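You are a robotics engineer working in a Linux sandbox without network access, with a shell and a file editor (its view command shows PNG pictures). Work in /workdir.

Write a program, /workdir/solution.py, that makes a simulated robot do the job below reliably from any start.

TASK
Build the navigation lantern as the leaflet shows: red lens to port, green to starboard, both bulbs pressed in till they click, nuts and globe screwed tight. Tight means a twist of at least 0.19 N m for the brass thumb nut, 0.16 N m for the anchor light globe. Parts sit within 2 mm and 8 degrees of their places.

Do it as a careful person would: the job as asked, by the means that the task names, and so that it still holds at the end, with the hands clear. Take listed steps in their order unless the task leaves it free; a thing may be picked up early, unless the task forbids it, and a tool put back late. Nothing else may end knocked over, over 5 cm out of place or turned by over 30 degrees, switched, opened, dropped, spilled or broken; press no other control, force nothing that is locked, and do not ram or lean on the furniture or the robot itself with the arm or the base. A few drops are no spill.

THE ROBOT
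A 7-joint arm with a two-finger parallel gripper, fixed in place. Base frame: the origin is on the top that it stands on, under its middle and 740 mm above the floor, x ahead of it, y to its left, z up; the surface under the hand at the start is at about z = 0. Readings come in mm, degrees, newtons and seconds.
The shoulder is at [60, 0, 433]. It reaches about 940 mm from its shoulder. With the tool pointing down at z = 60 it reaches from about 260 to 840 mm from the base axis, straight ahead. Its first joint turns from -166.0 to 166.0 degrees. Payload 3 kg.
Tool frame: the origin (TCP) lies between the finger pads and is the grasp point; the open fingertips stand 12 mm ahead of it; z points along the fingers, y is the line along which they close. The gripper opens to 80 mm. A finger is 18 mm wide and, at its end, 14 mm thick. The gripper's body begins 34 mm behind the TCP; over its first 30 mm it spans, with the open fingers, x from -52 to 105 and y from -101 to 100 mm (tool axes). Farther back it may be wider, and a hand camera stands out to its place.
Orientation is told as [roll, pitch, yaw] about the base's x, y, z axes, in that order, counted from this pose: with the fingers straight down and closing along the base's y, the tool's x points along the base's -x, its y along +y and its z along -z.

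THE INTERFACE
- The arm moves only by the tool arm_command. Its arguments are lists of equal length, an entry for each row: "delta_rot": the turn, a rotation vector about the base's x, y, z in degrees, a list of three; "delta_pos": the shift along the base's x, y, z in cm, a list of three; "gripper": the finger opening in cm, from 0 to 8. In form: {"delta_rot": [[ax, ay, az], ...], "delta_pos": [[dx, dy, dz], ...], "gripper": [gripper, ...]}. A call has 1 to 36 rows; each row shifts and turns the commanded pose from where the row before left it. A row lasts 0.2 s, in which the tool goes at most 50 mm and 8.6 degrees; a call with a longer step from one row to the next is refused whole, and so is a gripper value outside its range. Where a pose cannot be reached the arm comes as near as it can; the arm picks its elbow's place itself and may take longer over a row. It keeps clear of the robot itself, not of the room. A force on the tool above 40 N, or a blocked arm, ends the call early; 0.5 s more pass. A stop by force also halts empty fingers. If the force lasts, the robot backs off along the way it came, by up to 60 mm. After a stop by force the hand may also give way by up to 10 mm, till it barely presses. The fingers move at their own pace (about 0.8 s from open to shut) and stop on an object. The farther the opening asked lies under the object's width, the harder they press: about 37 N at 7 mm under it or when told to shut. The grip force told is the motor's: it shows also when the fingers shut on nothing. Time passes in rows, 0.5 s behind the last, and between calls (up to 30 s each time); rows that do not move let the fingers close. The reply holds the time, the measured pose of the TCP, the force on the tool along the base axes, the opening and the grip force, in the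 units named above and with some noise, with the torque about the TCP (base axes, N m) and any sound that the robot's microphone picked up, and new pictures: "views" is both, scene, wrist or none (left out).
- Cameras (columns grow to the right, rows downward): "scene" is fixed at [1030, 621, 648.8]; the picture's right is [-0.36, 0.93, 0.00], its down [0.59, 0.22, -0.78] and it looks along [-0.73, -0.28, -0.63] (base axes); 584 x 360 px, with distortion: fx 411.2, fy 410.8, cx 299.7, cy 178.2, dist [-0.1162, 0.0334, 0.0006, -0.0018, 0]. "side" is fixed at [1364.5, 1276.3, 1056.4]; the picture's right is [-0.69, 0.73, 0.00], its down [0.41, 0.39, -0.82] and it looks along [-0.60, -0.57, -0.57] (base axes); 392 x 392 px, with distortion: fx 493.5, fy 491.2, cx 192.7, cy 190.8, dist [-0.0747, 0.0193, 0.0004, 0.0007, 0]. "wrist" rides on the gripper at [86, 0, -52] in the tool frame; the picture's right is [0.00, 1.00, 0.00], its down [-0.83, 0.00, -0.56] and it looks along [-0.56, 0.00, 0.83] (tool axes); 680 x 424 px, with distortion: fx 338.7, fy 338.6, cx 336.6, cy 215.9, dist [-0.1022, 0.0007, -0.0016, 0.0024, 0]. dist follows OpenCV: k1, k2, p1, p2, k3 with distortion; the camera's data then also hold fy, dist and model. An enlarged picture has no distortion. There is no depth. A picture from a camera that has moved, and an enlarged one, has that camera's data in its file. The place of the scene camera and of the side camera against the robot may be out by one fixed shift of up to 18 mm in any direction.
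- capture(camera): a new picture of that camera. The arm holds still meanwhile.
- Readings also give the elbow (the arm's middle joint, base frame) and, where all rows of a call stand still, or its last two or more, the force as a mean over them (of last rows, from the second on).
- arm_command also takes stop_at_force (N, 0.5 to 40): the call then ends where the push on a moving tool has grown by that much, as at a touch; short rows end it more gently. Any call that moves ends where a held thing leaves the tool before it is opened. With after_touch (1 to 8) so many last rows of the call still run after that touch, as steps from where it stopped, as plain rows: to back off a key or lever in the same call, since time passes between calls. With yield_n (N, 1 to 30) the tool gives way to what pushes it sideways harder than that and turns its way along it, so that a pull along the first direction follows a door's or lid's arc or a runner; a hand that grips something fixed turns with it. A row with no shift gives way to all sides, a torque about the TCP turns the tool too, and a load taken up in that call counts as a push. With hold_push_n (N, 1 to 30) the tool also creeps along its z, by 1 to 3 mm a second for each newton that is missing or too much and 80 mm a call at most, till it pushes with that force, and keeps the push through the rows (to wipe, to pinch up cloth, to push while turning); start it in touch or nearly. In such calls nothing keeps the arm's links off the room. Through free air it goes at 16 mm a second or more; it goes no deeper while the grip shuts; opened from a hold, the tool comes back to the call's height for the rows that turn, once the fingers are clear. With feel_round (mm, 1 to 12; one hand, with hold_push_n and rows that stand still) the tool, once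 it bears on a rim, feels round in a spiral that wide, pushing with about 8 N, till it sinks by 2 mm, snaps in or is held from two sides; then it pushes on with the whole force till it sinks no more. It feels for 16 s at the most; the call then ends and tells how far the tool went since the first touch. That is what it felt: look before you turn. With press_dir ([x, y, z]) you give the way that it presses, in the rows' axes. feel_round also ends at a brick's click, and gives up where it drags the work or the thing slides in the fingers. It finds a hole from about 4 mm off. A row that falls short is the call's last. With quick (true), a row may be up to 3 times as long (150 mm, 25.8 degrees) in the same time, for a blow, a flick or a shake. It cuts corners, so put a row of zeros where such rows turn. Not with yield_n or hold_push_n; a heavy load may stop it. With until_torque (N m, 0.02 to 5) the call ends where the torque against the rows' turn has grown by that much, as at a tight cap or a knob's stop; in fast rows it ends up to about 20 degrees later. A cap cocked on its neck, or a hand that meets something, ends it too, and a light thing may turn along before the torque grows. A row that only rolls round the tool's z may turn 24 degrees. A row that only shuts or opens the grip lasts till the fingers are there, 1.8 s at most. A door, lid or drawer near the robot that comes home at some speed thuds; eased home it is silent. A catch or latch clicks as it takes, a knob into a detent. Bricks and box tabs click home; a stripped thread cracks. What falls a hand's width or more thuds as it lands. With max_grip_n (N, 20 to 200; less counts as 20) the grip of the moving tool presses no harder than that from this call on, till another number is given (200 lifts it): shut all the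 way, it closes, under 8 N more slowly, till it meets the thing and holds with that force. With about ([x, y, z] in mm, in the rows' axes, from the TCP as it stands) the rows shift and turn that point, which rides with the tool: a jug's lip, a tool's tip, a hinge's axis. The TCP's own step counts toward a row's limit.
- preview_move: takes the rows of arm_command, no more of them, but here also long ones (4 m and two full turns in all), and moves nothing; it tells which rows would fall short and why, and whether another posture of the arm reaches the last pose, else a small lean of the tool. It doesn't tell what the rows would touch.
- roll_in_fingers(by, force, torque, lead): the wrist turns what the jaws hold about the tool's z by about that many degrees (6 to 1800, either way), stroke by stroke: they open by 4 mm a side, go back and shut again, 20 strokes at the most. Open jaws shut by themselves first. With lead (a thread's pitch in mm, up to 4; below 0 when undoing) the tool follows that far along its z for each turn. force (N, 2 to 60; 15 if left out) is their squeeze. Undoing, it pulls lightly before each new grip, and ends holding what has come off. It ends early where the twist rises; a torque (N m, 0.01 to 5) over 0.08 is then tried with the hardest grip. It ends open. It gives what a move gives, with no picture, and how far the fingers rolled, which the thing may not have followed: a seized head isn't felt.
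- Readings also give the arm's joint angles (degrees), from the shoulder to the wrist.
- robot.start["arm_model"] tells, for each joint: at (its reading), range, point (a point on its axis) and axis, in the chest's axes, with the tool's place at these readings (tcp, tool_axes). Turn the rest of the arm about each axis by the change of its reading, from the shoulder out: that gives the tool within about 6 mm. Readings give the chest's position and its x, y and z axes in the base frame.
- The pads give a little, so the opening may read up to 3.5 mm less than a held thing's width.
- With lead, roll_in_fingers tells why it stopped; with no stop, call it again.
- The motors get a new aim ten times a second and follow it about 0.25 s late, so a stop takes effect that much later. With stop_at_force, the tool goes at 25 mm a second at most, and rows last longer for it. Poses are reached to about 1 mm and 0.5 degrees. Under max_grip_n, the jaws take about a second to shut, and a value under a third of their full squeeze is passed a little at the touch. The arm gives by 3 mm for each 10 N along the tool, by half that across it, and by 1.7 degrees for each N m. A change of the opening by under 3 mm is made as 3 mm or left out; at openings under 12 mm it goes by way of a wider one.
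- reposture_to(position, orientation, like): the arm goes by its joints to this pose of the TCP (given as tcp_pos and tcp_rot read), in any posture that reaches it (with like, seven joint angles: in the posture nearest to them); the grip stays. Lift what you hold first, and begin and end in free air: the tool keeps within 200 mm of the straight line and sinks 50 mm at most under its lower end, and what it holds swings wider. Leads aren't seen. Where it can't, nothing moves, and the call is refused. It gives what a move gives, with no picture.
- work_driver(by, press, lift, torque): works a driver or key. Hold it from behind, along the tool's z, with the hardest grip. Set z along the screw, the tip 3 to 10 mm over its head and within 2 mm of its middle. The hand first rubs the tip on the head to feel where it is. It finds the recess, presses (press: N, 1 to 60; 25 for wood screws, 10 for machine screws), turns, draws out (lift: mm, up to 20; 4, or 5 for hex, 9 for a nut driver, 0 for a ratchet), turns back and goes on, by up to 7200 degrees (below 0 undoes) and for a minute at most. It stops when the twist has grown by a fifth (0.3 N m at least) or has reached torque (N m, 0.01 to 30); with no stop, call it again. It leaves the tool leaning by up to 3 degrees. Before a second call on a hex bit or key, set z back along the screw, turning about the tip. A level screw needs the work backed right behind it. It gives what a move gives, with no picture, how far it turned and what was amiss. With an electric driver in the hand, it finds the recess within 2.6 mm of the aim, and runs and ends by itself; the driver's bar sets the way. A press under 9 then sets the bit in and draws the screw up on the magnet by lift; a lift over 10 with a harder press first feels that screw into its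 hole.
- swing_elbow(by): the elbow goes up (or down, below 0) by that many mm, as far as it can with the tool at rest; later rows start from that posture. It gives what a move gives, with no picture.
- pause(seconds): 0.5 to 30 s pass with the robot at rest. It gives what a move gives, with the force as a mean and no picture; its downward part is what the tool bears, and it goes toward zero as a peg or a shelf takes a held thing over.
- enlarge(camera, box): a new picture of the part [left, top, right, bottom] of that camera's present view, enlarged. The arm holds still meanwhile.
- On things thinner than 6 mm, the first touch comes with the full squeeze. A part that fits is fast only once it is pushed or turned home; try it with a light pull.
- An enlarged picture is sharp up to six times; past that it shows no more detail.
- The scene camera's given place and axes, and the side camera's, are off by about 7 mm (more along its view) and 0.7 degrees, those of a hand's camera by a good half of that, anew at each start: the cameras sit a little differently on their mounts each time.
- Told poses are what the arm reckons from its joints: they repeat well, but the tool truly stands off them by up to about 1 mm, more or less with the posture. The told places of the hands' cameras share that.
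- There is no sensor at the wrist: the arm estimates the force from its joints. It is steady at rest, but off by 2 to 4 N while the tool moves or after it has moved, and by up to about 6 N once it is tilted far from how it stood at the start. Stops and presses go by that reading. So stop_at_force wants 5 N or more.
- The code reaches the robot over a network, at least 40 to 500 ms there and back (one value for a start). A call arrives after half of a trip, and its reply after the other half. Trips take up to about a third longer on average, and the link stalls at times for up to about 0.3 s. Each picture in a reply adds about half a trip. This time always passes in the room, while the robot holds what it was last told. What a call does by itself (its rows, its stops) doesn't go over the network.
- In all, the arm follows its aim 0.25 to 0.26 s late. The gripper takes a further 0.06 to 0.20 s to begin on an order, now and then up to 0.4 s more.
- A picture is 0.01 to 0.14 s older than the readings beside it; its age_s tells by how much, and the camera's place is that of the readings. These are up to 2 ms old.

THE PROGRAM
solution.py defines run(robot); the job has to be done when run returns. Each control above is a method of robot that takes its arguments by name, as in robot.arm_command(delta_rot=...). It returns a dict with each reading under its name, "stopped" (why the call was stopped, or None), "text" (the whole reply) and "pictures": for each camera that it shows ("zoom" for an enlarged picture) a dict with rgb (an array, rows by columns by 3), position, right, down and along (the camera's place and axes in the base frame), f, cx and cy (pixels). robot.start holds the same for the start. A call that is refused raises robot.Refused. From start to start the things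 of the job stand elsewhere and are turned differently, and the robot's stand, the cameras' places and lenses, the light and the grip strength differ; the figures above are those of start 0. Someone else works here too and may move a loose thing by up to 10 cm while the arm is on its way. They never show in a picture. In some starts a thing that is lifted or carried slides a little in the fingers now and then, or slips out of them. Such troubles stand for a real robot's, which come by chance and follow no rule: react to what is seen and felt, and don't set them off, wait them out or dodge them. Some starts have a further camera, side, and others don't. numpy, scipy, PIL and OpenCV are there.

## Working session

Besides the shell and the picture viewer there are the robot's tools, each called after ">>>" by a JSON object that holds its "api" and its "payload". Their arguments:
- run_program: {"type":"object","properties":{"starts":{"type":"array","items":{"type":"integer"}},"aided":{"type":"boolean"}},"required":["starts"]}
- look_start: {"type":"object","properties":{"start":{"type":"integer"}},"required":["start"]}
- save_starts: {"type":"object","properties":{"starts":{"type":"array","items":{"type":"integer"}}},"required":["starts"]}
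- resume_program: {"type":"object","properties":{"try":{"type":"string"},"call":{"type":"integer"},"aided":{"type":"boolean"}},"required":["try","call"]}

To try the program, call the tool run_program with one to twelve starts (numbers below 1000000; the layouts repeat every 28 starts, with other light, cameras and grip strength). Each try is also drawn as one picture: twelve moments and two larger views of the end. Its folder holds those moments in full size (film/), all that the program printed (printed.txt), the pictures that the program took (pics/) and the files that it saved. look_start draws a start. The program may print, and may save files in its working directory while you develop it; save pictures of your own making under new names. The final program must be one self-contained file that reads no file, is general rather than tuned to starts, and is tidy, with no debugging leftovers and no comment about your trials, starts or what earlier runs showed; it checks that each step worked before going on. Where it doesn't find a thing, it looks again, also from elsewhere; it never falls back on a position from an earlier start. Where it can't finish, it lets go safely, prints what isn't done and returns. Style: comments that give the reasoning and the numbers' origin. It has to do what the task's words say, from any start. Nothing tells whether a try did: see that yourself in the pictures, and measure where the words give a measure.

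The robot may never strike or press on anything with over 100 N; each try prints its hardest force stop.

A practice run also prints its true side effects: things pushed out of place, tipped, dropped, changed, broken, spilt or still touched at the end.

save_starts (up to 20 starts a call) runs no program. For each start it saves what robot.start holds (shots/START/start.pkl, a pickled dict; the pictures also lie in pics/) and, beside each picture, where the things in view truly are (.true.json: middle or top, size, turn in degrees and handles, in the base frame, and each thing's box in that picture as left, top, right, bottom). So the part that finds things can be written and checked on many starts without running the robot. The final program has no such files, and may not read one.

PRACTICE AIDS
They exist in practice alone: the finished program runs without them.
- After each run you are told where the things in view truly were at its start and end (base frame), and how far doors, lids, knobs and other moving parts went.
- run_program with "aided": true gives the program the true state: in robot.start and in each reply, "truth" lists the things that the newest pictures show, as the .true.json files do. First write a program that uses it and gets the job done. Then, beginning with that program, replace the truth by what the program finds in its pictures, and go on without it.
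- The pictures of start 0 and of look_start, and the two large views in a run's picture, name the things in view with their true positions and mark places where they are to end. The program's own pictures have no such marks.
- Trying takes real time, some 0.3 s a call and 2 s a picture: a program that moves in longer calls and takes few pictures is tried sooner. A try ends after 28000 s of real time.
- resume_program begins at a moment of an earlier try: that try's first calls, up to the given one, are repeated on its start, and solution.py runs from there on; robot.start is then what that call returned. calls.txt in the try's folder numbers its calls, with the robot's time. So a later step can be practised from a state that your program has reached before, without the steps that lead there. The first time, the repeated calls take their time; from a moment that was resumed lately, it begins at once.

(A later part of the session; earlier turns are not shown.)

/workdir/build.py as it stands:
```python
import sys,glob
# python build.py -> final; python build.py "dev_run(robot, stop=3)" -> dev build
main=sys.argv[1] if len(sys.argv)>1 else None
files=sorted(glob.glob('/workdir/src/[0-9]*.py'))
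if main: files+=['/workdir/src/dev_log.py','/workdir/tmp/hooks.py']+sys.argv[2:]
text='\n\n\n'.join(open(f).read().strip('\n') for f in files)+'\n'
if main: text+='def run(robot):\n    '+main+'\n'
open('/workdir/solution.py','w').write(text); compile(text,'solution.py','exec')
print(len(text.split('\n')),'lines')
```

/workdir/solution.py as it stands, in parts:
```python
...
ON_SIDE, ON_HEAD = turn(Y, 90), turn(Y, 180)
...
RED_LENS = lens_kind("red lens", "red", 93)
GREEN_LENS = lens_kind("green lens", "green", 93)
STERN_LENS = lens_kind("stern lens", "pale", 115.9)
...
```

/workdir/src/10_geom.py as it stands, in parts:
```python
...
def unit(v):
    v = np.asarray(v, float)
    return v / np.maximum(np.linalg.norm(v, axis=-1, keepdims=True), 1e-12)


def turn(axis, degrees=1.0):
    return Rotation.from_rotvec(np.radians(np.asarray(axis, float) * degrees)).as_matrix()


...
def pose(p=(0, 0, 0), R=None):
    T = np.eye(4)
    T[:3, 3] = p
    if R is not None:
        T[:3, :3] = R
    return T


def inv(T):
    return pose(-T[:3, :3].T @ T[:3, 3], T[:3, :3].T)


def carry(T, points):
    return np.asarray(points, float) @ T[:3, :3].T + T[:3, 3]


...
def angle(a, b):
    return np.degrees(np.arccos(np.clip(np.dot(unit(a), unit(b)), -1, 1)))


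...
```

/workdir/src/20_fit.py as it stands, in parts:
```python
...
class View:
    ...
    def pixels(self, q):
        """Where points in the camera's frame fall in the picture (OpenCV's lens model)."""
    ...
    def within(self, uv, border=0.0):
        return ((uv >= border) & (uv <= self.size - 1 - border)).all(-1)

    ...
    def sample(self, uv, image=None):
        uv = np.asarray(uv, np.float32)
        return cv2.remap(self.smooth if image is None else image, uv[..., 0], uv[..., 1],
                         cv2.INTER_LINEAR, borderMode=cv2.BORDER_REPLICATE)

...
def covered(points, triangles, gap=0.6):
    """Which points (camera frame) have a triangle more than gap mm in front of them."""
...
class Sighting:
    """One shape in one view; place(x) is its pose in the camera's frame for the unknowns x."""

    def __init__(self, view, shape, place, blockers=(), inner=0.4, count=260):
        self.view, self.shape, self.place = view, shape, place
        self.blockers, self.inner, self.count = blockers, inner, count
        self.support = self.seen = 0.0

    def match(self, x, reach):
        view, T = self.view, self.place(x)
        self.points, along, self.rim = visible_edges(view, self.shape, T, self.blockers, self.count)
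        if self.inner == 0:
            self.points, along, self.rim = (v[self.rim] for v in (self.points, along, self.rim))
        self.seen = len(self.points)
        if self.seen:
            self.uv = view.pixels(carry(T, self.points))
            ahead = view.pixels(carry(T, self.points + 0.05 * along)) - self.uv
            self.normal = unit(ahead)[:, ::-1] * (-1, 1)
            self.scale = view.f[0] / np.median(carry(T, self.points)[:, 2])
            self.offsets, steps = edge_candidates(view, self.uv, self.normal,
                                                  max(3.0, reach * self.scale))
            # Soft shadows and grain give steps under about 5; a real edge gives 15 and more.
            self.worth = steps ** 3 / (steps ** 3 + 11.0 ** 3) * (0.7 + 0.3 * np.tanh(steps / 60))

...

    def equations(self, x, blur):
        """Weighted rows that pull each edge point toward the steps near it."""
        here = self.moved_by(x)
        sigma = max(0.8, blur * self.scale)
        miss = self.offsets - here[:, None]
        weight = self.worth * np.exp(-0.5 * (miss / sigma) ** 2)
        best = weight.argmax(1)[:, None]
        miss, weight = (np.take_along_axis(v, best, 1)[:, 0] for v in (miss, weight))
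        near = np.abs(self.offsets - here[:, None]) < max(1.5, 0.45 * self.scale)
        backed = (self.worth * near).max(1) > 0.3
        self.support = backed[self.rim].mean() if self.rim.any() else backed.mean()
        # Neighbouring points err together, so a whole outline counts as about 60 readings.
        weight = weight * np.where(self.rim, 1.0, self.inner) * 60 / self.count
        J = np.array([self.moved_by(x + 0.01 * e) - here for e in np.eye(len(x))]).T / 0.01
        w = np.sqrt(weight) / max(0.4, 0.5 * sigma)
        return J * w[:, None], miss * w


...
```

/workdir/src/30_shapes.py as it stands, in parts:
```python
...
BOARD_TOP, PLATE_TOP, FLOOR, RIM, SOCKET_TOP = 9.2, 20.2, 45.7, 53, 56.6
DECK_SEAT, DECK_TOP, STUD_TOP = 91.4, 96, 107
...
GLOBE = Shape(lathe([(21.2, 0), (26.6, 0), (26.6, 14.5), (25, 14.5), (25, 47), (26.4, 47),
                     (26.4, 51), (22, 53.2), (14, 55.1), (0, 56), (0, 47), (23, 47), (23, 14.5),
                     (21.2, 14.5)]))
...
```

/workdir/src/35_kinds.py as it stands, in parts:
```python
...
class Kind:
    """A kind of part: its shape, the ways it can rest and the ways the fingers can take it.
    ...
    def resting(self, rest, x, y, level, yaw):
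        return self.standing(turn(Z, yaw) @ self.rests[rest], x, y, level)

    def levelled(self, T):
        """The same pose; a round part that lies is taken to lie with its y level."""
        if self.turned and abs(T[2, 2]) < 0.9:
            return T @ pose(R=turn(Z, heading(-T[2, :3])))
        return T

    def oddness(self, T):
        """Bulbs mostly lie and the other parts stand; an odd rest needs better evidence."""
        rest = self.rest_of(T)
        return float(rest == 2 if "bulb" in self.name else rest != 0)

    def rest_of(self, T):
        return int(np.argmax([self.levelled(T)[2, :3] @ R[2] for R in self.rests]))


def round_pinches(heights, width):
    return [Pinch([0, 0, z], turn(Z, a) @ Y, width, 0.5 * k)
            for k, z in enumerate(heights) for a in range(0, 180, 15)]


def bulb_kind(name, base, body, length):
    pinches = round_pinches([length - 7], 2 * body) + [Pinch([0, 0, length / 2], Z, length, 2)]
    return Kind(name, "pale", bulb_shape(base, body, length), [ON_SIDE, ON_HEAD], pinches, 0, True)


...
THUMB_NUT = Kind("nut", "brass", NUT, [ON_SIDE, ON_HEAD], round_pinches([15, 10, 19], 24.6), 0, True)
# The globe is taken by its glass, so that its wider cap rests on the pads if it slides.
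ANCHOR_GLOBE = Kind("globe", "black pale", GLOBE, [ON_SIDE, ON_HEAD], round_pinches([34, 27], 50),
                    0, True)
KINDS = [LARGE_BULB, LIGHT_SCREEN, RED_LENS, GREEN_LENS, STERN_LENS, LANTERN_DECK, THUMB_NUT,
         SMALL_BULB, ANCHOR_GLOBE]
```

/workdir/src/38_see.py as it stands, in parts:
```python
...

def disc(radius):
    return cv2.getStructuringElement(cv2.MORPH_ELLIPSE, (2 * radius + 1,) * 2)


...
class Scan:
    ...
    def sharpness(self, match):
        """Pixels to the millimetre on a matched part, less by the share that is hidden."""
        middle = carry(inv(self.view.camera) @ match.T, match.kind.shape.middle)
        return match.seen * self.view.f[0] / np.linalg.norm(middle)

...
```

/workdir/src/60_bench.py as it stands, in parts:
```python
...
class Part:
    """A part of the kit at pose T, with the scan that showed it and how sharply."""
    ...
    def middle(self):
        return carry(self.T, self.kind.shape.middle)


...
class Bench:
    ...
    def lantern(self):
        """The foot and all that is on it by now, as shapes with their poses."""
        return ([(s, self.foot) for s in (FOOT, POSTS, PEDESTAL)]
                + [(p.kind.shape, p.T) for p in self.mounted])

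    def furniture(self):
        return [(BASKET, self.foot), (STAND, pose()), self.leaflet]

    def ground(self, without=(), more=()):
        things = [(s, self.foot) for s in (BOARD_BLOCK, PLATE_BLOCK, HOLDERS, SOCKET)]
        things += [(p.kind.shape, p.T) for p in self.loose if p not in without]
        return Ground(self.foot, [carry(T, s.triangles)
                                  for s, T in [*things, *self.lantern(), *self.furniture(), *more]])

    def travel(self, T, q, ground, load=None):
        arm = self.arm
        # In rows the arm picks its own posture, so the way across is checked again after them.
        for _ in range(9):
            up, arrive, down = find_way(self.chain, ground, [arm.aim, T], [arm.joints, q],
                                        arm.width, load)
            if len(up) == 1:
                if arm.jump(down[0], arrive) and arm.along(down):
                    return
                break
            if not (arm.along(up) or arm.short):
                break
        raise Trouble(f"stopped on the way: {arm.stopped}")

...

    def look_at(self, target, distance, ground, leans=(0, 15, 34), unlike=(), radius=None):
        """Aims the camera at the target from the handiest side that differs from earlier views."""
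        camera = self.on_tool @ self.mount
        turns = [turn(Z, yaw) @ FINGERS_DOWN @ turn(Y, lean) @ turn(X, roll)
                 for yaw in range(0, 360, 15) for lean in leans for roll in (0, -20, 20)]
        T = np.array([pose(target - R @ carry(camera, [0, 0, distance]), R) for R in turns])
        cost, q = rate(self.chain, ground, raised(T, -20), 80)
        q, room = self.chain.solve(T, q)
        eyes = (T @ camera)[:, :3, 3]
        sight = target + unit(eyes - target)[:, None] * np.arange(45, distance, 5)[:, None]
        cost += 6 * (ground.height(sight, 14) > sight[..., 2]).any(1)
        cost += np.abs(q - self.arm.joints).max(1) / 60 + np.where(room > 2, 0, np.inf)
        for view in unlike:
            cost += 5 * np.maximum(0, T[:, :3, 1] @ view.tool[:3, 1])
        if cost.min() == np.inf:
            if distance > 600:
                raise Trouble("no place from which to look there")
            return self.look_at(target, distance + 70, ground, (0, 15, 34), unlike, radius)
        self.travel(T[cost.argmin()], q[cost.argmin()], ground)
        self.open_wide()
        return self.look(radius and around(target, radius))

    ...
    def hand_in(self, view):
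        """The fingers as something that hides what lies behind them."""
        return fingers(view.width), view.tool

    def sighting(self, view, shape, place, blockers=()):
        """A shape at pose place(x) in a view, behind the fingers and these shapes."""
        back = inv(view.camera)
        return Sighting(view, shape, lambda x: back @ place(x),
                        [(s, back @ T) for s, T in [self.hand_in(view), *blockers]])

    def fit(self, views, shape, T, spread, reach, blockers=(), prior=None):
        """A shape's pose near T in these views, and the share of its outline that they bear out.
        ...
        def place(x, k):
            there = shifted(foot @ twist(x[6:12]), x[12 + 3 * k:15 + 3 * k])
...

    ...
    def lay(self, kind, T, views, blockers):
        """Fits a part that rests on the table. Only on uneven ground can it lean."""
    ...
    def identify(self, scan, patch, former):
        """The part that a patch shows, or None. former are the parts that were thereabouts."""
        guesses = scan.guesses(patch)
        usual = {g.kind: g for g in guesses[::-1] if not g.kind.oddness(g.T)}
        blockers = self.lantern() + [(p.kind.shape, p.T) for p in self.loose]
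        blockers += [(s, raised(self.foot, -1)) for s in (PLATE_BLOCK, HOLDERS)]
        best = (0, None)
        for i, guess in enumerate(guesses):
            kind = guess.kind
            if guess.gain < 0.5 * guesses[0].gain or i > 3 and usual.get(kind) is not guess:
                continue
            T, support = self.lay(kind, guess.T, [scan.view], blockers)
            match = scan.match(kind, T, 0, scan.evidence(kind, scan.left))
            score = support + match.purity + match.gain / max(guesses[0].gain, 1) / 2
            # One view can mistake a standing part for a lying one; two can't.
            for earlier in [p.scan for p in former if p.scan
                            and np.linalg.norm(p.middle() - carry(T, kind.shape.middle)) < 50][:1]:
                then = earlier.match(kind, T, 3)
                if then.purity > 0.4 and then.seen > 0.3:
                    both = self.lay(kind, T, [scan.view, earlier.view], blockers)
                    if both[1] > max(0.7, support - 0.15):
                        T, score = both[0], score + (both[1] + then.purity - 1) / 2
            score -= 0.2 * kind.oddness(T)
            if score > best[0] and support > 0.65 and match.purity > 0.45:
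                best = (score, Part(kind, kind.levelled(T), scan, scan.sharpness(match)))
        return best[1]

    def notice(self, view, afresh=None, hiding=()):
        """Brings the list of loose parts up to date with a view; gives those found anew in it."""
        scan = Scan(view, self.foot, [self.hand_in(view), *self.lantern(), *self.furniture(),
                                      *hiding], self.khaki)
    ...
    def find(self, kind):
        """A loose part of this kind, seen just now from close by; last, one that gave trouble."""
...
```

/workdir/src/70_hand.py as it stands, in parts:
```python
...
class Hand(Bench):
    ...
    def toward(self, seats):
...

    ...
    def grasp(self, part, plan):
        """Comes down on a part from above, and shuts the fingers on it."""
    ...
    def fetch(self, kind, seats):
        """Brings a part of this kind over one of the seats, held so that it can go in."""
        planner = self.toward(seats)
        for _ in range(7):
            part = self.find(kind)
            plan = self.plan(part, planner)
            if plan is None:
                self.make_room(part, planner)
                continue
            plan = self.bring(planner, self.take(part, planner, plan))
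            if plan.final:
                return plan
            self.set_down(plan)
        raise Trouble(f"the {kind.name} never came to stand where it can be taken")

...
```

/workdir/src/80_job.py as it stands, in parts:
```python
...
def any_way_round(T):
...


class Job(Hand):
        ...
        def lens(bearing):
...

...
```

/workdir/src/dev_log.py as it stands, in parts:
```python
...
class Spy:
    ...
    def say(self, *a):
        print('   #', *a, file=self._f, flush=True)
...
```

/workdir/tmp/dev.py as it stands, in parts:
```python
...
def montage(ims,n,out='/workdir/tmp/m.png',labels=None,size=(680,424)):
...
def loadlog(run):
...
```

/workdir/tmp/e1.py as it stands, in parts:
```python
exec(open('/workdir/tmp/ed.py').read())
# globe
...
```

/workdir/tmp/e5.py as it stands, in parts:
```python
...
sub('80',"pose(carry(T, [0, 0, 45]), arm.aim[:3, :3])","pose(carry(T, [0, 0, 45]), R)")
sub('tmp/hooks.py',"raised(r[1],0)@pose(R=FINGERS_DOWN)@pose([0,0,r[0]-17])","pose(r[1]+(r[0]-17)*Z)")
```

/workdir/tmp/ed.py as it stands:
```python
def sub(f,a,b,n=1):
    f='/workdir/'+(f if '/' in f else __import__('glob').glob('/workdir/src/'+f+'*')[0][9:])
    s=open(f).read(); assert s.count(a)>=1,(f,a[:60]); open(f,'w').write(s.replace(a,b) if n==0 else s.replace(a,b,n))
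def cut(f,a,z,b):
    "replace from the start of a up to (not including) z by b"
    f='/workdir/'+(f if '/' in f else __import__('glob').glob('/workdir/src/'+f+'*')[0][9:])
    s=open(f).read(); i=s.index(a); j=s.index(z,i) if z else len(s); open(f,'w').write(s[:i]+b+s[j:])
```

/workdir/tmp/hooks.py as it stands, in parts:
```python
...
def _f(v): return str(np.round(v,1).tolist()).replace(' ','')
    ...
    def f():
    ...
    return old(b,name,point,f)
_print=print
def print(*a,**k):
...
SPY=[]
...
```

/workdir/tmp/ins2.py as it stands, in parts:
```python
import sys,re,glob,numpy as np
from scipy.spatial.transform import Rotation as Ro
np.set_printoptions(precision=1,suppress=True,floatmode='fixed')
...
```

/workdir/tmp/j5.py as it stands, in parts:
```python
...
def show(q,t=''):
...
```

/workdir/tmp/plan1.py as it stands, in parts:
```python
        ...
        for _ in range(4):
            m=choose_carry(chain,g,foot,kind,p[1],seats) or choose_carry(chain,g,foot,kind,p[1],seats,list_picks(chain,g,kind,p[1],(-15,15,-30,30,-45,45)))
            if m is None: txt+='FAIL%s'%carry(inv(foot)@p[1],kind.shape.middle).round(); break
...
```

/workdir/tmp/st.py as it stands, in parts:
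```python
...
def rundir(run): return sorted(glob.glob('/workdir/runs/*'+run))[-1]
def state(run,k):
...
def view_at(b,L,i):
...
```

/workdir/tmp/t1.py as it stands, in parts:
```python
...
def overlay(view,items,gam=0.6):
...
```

```bash
cd /workdir && cat > tmp/e2.py <<'E'
exec(open('/workdir/tmp/ed.py').read())
sub('60','def look_at(self, target, distance, ground, leans=(0, 15, 34), unlike=(), radius=None):\n        """Aims the camera at the target from the handiest side that differs from earlier views."""',
'''def look_at(self, target, distance, ground, leans=(0, 15, 34), unlike=(), radius=None, side=0 * Z):
        """Aims the camera at the target, from a given side or from the handiest new one."""''')
sub('60','''        for view in unlike:
            cost +=''','''        cost -= 15 * unit(eyes - target) @ side
        for view in unlike:
            cost +=''')
sub('60','(0, 15, 34), unlike, radius)','(0, 15, 34), unlike, radius, side)')
sub('60','''        return best[1]

    def notice''','''        part = best[1]
        # A lens's outline is the same either way up: it is taken to be as it was last known.
        for known in former:
            if (part and part.kind is known.kind in LENSES and part.T[:3, 2] @ known.T[:3, 2] < -0.5
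                    and np.linalg.norm(part.middle() - known.middle()) < 30):
                part.T = part.T @ TOP_FOR_BOTTOM
        return part

    def tell_top(self, lens):
        """Looks at a lens's outer face, if that is up or level, to tell which end is its top."""
        face = lens.T[:3, 0]
        if face[2] > -0.5:
            view = self.look_at(carry(lens.T, [40, 0, 22]), 150, self.ground(), (-15, 0, 15, 34),
                                radius=35, side=face)
            T, support = self.lay(lens.kind, lens.T, [view], self.lantern())
            hiding = [self.hand_in(view), *self.lantern(), *self.furniture()]
            hiding += [(p.kind.shape, p.T) for p in self.loose if p is not lens]
            bottom, top = ribs_at_ends(view, T, hiding)
            if support > 0.65 and bottom > 1.5 * top:
                lens.T = lens.T @ TOP_FOR_BOTTOM

    def notice''')
sub('35','KINDS = [LARGE','''LENSES = [RED_LENS, GREEN_LENS, STERN_LENS]
TOP_FOR_BOTTOM = pose([0, 0, 45], turn(X, 180))
KINDS = [LARGE''')
sub('38','def disc(radius):','''def ribs_at_ends(view, T, hiding):
    """How ribbed a lens at pose T looks near its bottom and near its top; zeros if it is hidden.

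    The ribs on its outer face end 10 mm from its bottom, but only 5.5 mm from its top.
    """
    heights = np.arange(2, 43.1, 0.25)
    normals = turn(np.outer(np.arange(-40, 41, 2), Z)) @ X
    q = carry(inv(view.camera) @ T, 40 * normals[:, None] + heights[:, None] * Z)
    uv = view.pixels(q)
    clear = (normals @ unit(carry(inv(T), view.camera[:3, 3]) - [40, 0, 22]) > 0.4) & view.within(uv).all(1)
    for shape, U in hiding:
        hidden = covered(q[:, ::20].reshape(-1, 3), carry(inv(view.camera) @ U, shape.triangles))
        clear &= ~hidden.reshape(len(q), -1).any(1)
    if clear.sum() < 8:
        return 0, 0
    shade = view.sample(uv[clear]).mean(0)
    ripple = np.linalg.norm(shade - gaussian_filter1d(shade, 5, axis=0), axis=1)
    return tuple(ripple[abs(heights - z) < 1.6].mean() for z in (7, 38))


def disc(radius):''')
sub('10','from scipy.spatial','from scipy.ndimage import gaussian_filter1d\nfrom scipy.spatial')
sub('70','''            part = self.find(kind)
            plan = self.plan(part, planner)
''','''            part = self.find(kind)
            if kind in LENSES:
                self.tell_top(part)
            plan = self.plan(part, planner)
''')
sub('70','for _ in range(7):\n            part = self.find','for _ in range(9):\n            part = self.find')
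sub('tmp/hooks.py','_print=print','''_ribs=ribs_at_ends
def ribs_at_ends(view,T,hiding):
    r=_ribs(view,T,hiding)
    if SPY: SPY[0].say('RIBS',_f(r),'up %.1f'%T[2,2]); pickle.dump((view,T,hiding),open('ribs%04d.pkl'%SPY[0].n,'wb')) if 0 else np.savez('ribs%04d.npz'%SPY[0].n,T=T,camera=view.camera,rgb=view.rgb,f=view.f,centre=view.centre)
    return r
_print=print''')
E
python tmp/e2.py
cat > tmp/q5.py <<'E'
exec(open('/workdir/tmp/st.py').read())
L=loadlog('029_start6'); ims=[]
for n in (744,747,780,783,913):
    b=state('029_start6',18); b.loose=[]; v=view_at(b,L,n); f=b.notice(v)
    print(n,[(p.kind.name,p.kind.rest_of(p.T),p.middle().round(1),round(b.lay(p.kind,p.T,[v],[])[1],2)) for p in f])
    ims.append(overlay(v,[(p.kind.shape,inv(v.camera)@p.T) for p in f]))
    if n==783:
        p=f[0]; pl=b.toward(b.foot@any_way_round(pose([0,0,DECK_TOP])))
        for _ in range(4):
            c=b.plan(p,pl); print('cost %.1f final %s w%.0f o%.0f tilt %.0f>%.0f r%d'%(c.cost,c.final,c.width,c.opening,angle((p.T@c.reach)[:3,2],-Z),angle(c.put[:3,2],-Z),p.kind.rest_of(c.target)),c.grasp[:3,3]); p.T=c.target
            if c.final: break
montage(ims[1:4:2],2)
E
python tmp/q5.py
```

```text
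744 [('globe', 0, array([ 73.3, 349.8,  35.7]), np.float64(0.98))]
747 [('globe', 0, array([ 73.1, 349.5,  36.1]), np.float64(0.86))]
780 [('globe', 0, array([198.3, 385. ,  36.9]), np.float64(0.75))]
783 [('globe', 2, array([201.8, 388.8,  37.4]), np.float64(0.83))]Traceback (most recent call last):
  File "/workdir/tmp/q5.py", line 10, in <module>
    c=b.plan(p,pl); print('cost %.1f final %s w%.0f o%.0f tilt %.0f>%.0f r%d'%(c.cost,c.final,c.width,c.opening,angle((p.T@c.reach)[:3,2],-Z),angle(c.put[:3,2],-Z),p.kind.rest_of(c.target)),c.grasp[:3,3]); p.T=c.target
                                                                               ^^^^^^
AttributeError: 'NoneType' object has no attribute 'cost'
```

View /workdir/tmp/m.png

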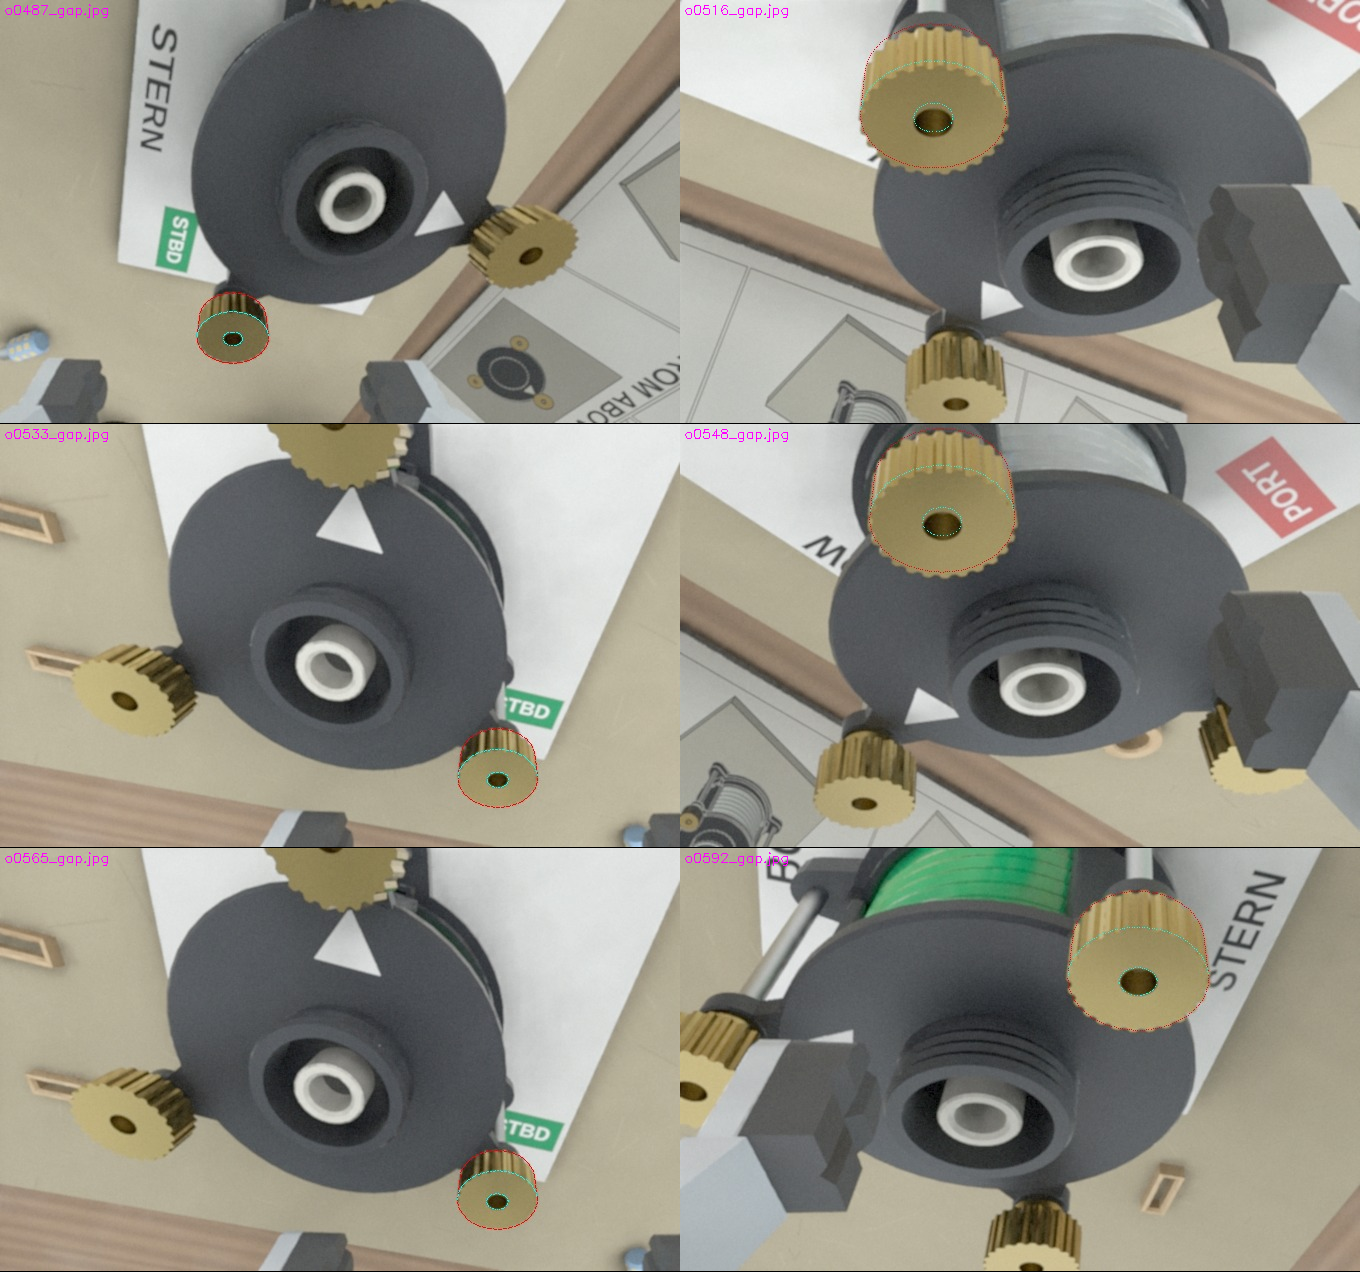

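```bash
cd /workdir && cat > tmp/e3.py <<'E'
exec(open('/workdir/tmp/ed.py').read())
cut('35','# The globe is taken','LENSES =','''# The globe is best taken by its glass, so that its wider cap rests on the pads if it slides.
ANCHOR_GLOBE = Kind("globe", "black pale", GLOBE, [ON_SIDE, ON_HEAD],
                    round_pinches([34], 50) + round_pinches([46, 8], 53, 1), 0, True)
''')
cut('35','def round_pinches','def bulb_kind','''def round_pinches(heights, width, cost=0):
    return [Pinch([0, 0, z], turn(Z, a) @ Y, width, cost + 0.5 * k)
            for k, z in enumerate(heights) for a in range(0, 180, 15)]


''')
sub('20','''        if self.inner == 0:
            self.points, along, self.rim = (v[self.rim] for v in (self.points, along, self.rim))
''','')
sub('20','self.support = self.seen = 0.0','self.support = self.detail = self.seen = 0.0')
sub('20','''        self.support = backed[self.rim].mean() if self.rim.any() else backed.mean()
''','''        self.support, self.detail = (backed[k].mean() if k.any() else backed.mean()
                                     for k in (self.rim, ~self.rim))
''')
sub('20','''    """One shape in one view; place(x) is its pose in the camera's frame for the unknowns x."""''',
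'''    """One shape in one view; place(x) is its pose in the camera's frame for the unknowns x.

    support and detail are the shares of its outline and of its inner edges that the view bears out.
    """''')
E
python tmp/e3.py; grep -n "inner" src/*.py; ls -t tmp/*.py | head -60 | tr '\n' ' '
cat > tmp/q5.py <<'E'
exec(open('/workdir/tmp/st.py').read())
ims=[]
for run,ns in (('029_start6',(744,747,762,765,780,783)),('029_start4',())):
  L=loadlog(run)
  if not ns:
    n=0;ns=[]
    for l in open(rundir(run)+'/trace.txt'):
        if l[0].isdigit(): n=int(l.split()[0])
        elif 'notice' in l and "['globe" in l.split('gone')[0] and n>100: ns.append(n)
  for n in ns:
    b=state(run,18); b.loose=[]; v=view_at(b,L,n); f=b.notice(v); p=[p for p in f if p.kind is ANCHOR_GLOBE][0]; s=''
    for r in (0,2):
        T,sup=b.lay(p.kind,p.kind.resting(r,*p.middle()[:2],BOARD_TOP,0),[v],[])
        g=b.sighting(v,GLOBE,lambda x:T); g.match(np.zeros(1),1); g.equations(np.zeros(1),.15); s+=' r%d sup %.2f det %.2f'%(r,sup,g.detail)
        if n in(747,780,783): ims.append(overlay(v,[(p.kind.shape,inv(v.camera)@T)]))
    print(n,p.kind.rest_of(p.T),s)
    if n==783:
        pl=b.toward(b.foot@any_way_round(pose([0,0,DECK_TOP])))
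        for _ in range(4):
            c=b.plan(p,pl); print('cost %.1f final %s w%.0f o%.0f tilt %.0f>%.0f r%d'%(c.cost,c.final,c.width,c.opening,angle((p.T@c.reach)[:3,2],-Z),angle(c.put[:3,2],-Z),p.kind.rest_of(c.target)),c.grasp[:3,3]); p.T=c.target
            if c.final: break
montage([ims[0],ims[3],ims[5]],2)
E
python tmp/q5.py
```

```text
src/20_fit.py:144:    support and detail are the shares of its outline and of its inner edges that the view bears out.
src/20_fit.py:147:    def __init__(self, view, shape, place, blockers=(), inner=0.4, count=260):
src/20_fit.py:149:        self.blockers, self.inner, self.count = blockers, inner, count
src/20_fit.py:182:        weight = weight * np.where(self.rim, 1.0, self.inner) * 60 / self.count
tmp/e3.py tmp/q5.py tmp/hooks.py tmp/e2.py tmp/e1.py tmp/q4.py tmp/q3.py tmp/q2.py tmp/q1.py tmp/e5.py tmp/pv.py tmp/e4.py tmp/j5.py tmp/sw.py tmp/p5.py tmp/p4.py tmp/p3.py tmp/bias.py tmp/gap.py tmp/tq.py tmp/j4.py tmp/seat.py tmp/dims.py tmp/ev.py tmp/cal8.py tmp/z.py tmp/sv.py tmp/c12.py tmp/st.py tmp/ed.py tmp/p6.py tmp/chk4.py tmp/chk3.py tmp/chk2.py tmp/chk.py tmp/ins2.py tmp/ins.py tmp/cal11.py tmp/cal10.py tmp/mj.py tmp/cal9.py tmp/cal7.py tmp/x1.py tmp/cal6.py tmp/cal5.py tmp/cal4.py tmp/cal3.py tmp/plan2.py tmp/near.py tmp/leaf1.py tmp/det1.py tmp/b.py tmp/plan1.py tmp/truth.py tmp/rect.py tmp/col2.py tmp/cal1.py tmp/sv1.py tmp/ff.py tmp/col1.py 744 0  r0 sup 0.96 det 0.63 r2 sup 0.43 det 0.16
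747 0  r0 sup 0.88 det 0.77 r2 sup 0.41 det 0.22
762 0  r0 sup 0.98 det 0.57 r2 sup 0.49 det 0.14
765 0  r0 sup 0.88 det 0.72 r2 sup 0.38 det 0.16
780 0  r0 sup 0.78 det 0.32 r2 sup 0.85 det 0.67
783 2  r0 sup 0.32 det 0.50 r2 sup 0.85 det 0.57
cost 8.2 final False w53 o65 tilt 30>60 r1 [ 0. -0.  8.]
cost 9.9 final False w53 o65 tilt 22>68 r0 [ 0.  0. 46.]
cost 0.1 final True w50 o62 tilt 0>0 r0 [ 0.  0. 34.]
373 0  r0 sup 0.92 det 0.79 r2 sup 0.42 det 0.22
695 0  r0 sup 0.99 det 0.70 r2 sup 0.60 det 0.32
698 0  r0 sup 0.89 det 0.85 r2 sup 0.40 det 0.19
```

View /workdir/tmp/m.png

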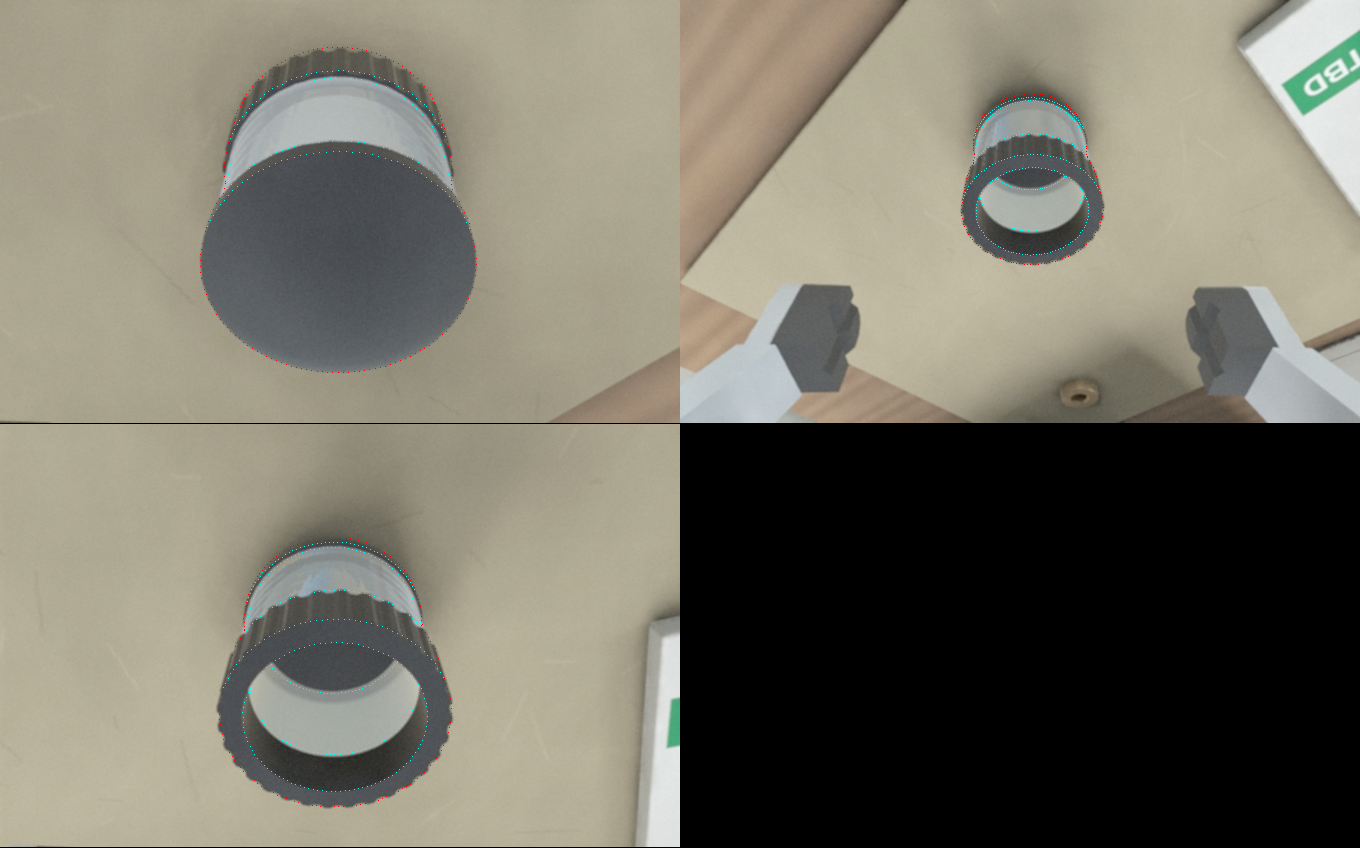

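```bash
cd /workdir && cat > tmp/e4.py <<'E'
exec(open('/workdir/tmp/ed.py').read())
sub('60','''        best = (0, None)
        for i, guess in enumerate(guesses):''','''        best = {}
        for i, guess in enumerate(guesses):''')
cut('60','''            score -= 0.2 * kind.oddness(T)''','''        # A lens's outline''','''            score -= 0.2 * kind.oddness(T)
            if support > 0.65 and match.purity > 0.45:
                # Inner edges tell which way up a part is, but kinds differ in how well they show.
                rank = score + 0.6 * self.sighting(scan.view, kind.shape, lambda x: T, blockers).inside()
                if rank > best.get(kind, [0])[0]:
                    best[kind] = rank, score, Part(kind, kind.levelled(T), scan, scan.sharpness(match))
        part = max(best.values(), key=lambda b: b[1])[2] if best else None
''')
sub('20','self.support = self.detail = self.seen = 0.0','self.support = self.seen = 0.0')
sub('20','''        near = np.abs(self.offsets - here[:, None]) < max(1.5, 0.45 * self.scale)
        backed = (self.worth * near).max(1) > 0.3
        self.support, self.detail = (backed[k].mean() if k.any() else backed.mean()
                                     for k in (self.rim, ~self.rim))
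''','''        self.support = self.backed(here, self.rim)
''')
sub('20','''    def equations(self''','''    def backed(self, offsets, which):
        """The share of these edge points that have a step within half a millimetre."""
        near = np.abs(self.offsets - offsets[:, None]) < max(1.5, 0.45 * self.scale)
        backed = (self.worth * near).max(1) > 0.3
        return backed[which].mean() if which.any() else backed.mean()

    def inside(self):
        """The share of the edges within the outline that the view bears out, with no fitting."""
        self.match(None, 1)
        return self.backed(np.zeros(self.seen), ~self.rim) if self.seen else 0

    def equations(self''')
sub('20','''    """One shape in one view; place(x) is its pose in the camera's frame for the unknowns x.

    support and detail are the shares of its outline and of its inner edges that the view bears out.
    """''','''    """One shape in one view; place(x) is its pose in the camera's frame for the unknowns x.

    support is the share of its outline that the view bears out; inner edges weigh less in a fit.
    """''')
E
python tmp/e4.py
cat > tmp/reg.py <<'E'
import sys
exec(open('/workdir/tmp/st.py').read())
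ins=Sighting.inside
for run in sys.argv[1:]:
    L=loadlog(run); n=0;k=1;tot=0
    for l in open(rundir(run)+'/trace.txt'):
        if l[0].isdigit(): n=int(l.split()[0])
        elif 'STATE' in l: k=int(l.split()[2])
        elif '# notice' in l and L[n][0]=='enlarge' and 'notice 0.1' not in l:
            r=[]
            for f in (lambda s:0,ins):
                Sighting.inside=f; b=state(run,k); b.loose=[]; r.append(sorted('%s r%d %d,%d'%(p.kind.name,p.kind.rest_of(p.T),*np.round(p.middle()[:2],-1)) for p in b.notice(view_at(b,L,n))))
            tot+=len(r[0])
            if r[0]!=r[1]: print(run,n,set(r[0])-set(r[1]),'->',set(r[1])-set(r[0]),flush=True)
    print(run,'parts',tot)
E
(timeout 550 python tmp/reg.py 029_start6 > tmp/reg6.txt 2>&1 &) ; timeout 550 python tmp/reg.py 029_start2 029_start3; sleep 20; cat tmp/reg6.txt
```

```text
029_start2 27 {'large bulb r1 450,510'} -> {'large bulb r1 440,510'}
029_start2 parts 95
029_start3 parts 68
029_start6 22 {'nut r1 150,320'} -> {'nut r0 150,320'}
029_start6 22 {'nut r1 150,320'} -> {'nut r0 150,320'}
029_start6 22 {'nut r1 150,320'} -> {'nut r0 150,320'}
029_start6 22 {'nut r1 150,320'} -> {'nut r0 150,320'}
029_start6 22 {'nut r1 150,320'} -> {'nut r0 150,320'}
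029_start6 22 {'nut r1 150,320'} -> {'nut r0 150,320'}
029_start6 775 {'globe r0 190,390'} -> {'globe r2 200,390'}
029_start6 780 {'globe r0 200,390'} -> {'globe r2 200,390'}
029_start6 853 {'globe r0 210,340'} -> {'globe r2 220,340'}
029_start6 856 {'globe r0 220,340'} -> {'globe r2 220,340'}
029_start6 parts 94
```

```bash
cd /workdir && sed -i 's/,(-15,15,-30,30,-45,45))/,True)/' tmp/plan1.py && (python tmp/plan1.py 2 3 5 13 23 21 22 > tmp/pa.txt 2>&1 &) ; python tmp/plan1.py 7 9 11 16 18 19 26 15; sleep 5; cat tmp/pa.txt; python build.py "dev_run(robot, stop=7)"
```

```text
7 8s large bulb(45>45 w24 a0 c10)
9 5s screen(13>13 w27T a12 c11)(26>68 w27T a12 c17) small bulb(22>68 w18 a0 c9)
11 6s large bulb(30>60 w24 a0 c8) red lens(22>23 w4 a0 c9) small bulb(45>45 w18 a0 c8)
16 7s red lens(30>60 w58T a0 c15)
18 6s red lens(0>0 w45 a0 c7)(30>60 w58T a0 c15) nut(38>38 w24 a0 c6) small bulb(45>45 w18 a0 c12)
19 8s large bulb(45>45 w24T a15 c16) screen(30>30 w27 a0 c7) small bulb(45>45 w18 a0 c9)
26 8s large bulb(30>60 w24 a0 c9) green lens(7>7 w45T a6 c10)(30>60 w58T a0 c15) small bulb(45>45 w18 a0 c8)
15 3s large bulb(30>60 w24 a0 c9)
2 5s large bulb(24>68 w24 a7 c13) nut(45>45 w24 a0 c11)
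3 5s red lens(37>38 w4 a0 c11) green lens(37>37 w4 a0 c11)
5 5s large bulb(22>68 w24 a0 c11) small bulbFAIL[-149. -240.   18.]
13 7s large bulb(22>68 w24T a14 c18) nutFAIL[-150. -309.   17.]
23 4s nutFAIL[-131. -318.   17.]
21 6s large bulb(45>45 w24 a0 c10) small bulb(27>23 w18T a45 c17)(45>45 w18 a0 c9) globe(30>30 w53 a0 c6)
22 6s large bulb(22>68 w24 a0 c10) nut(45>45 w24 a0 c8)
2355 lines
```

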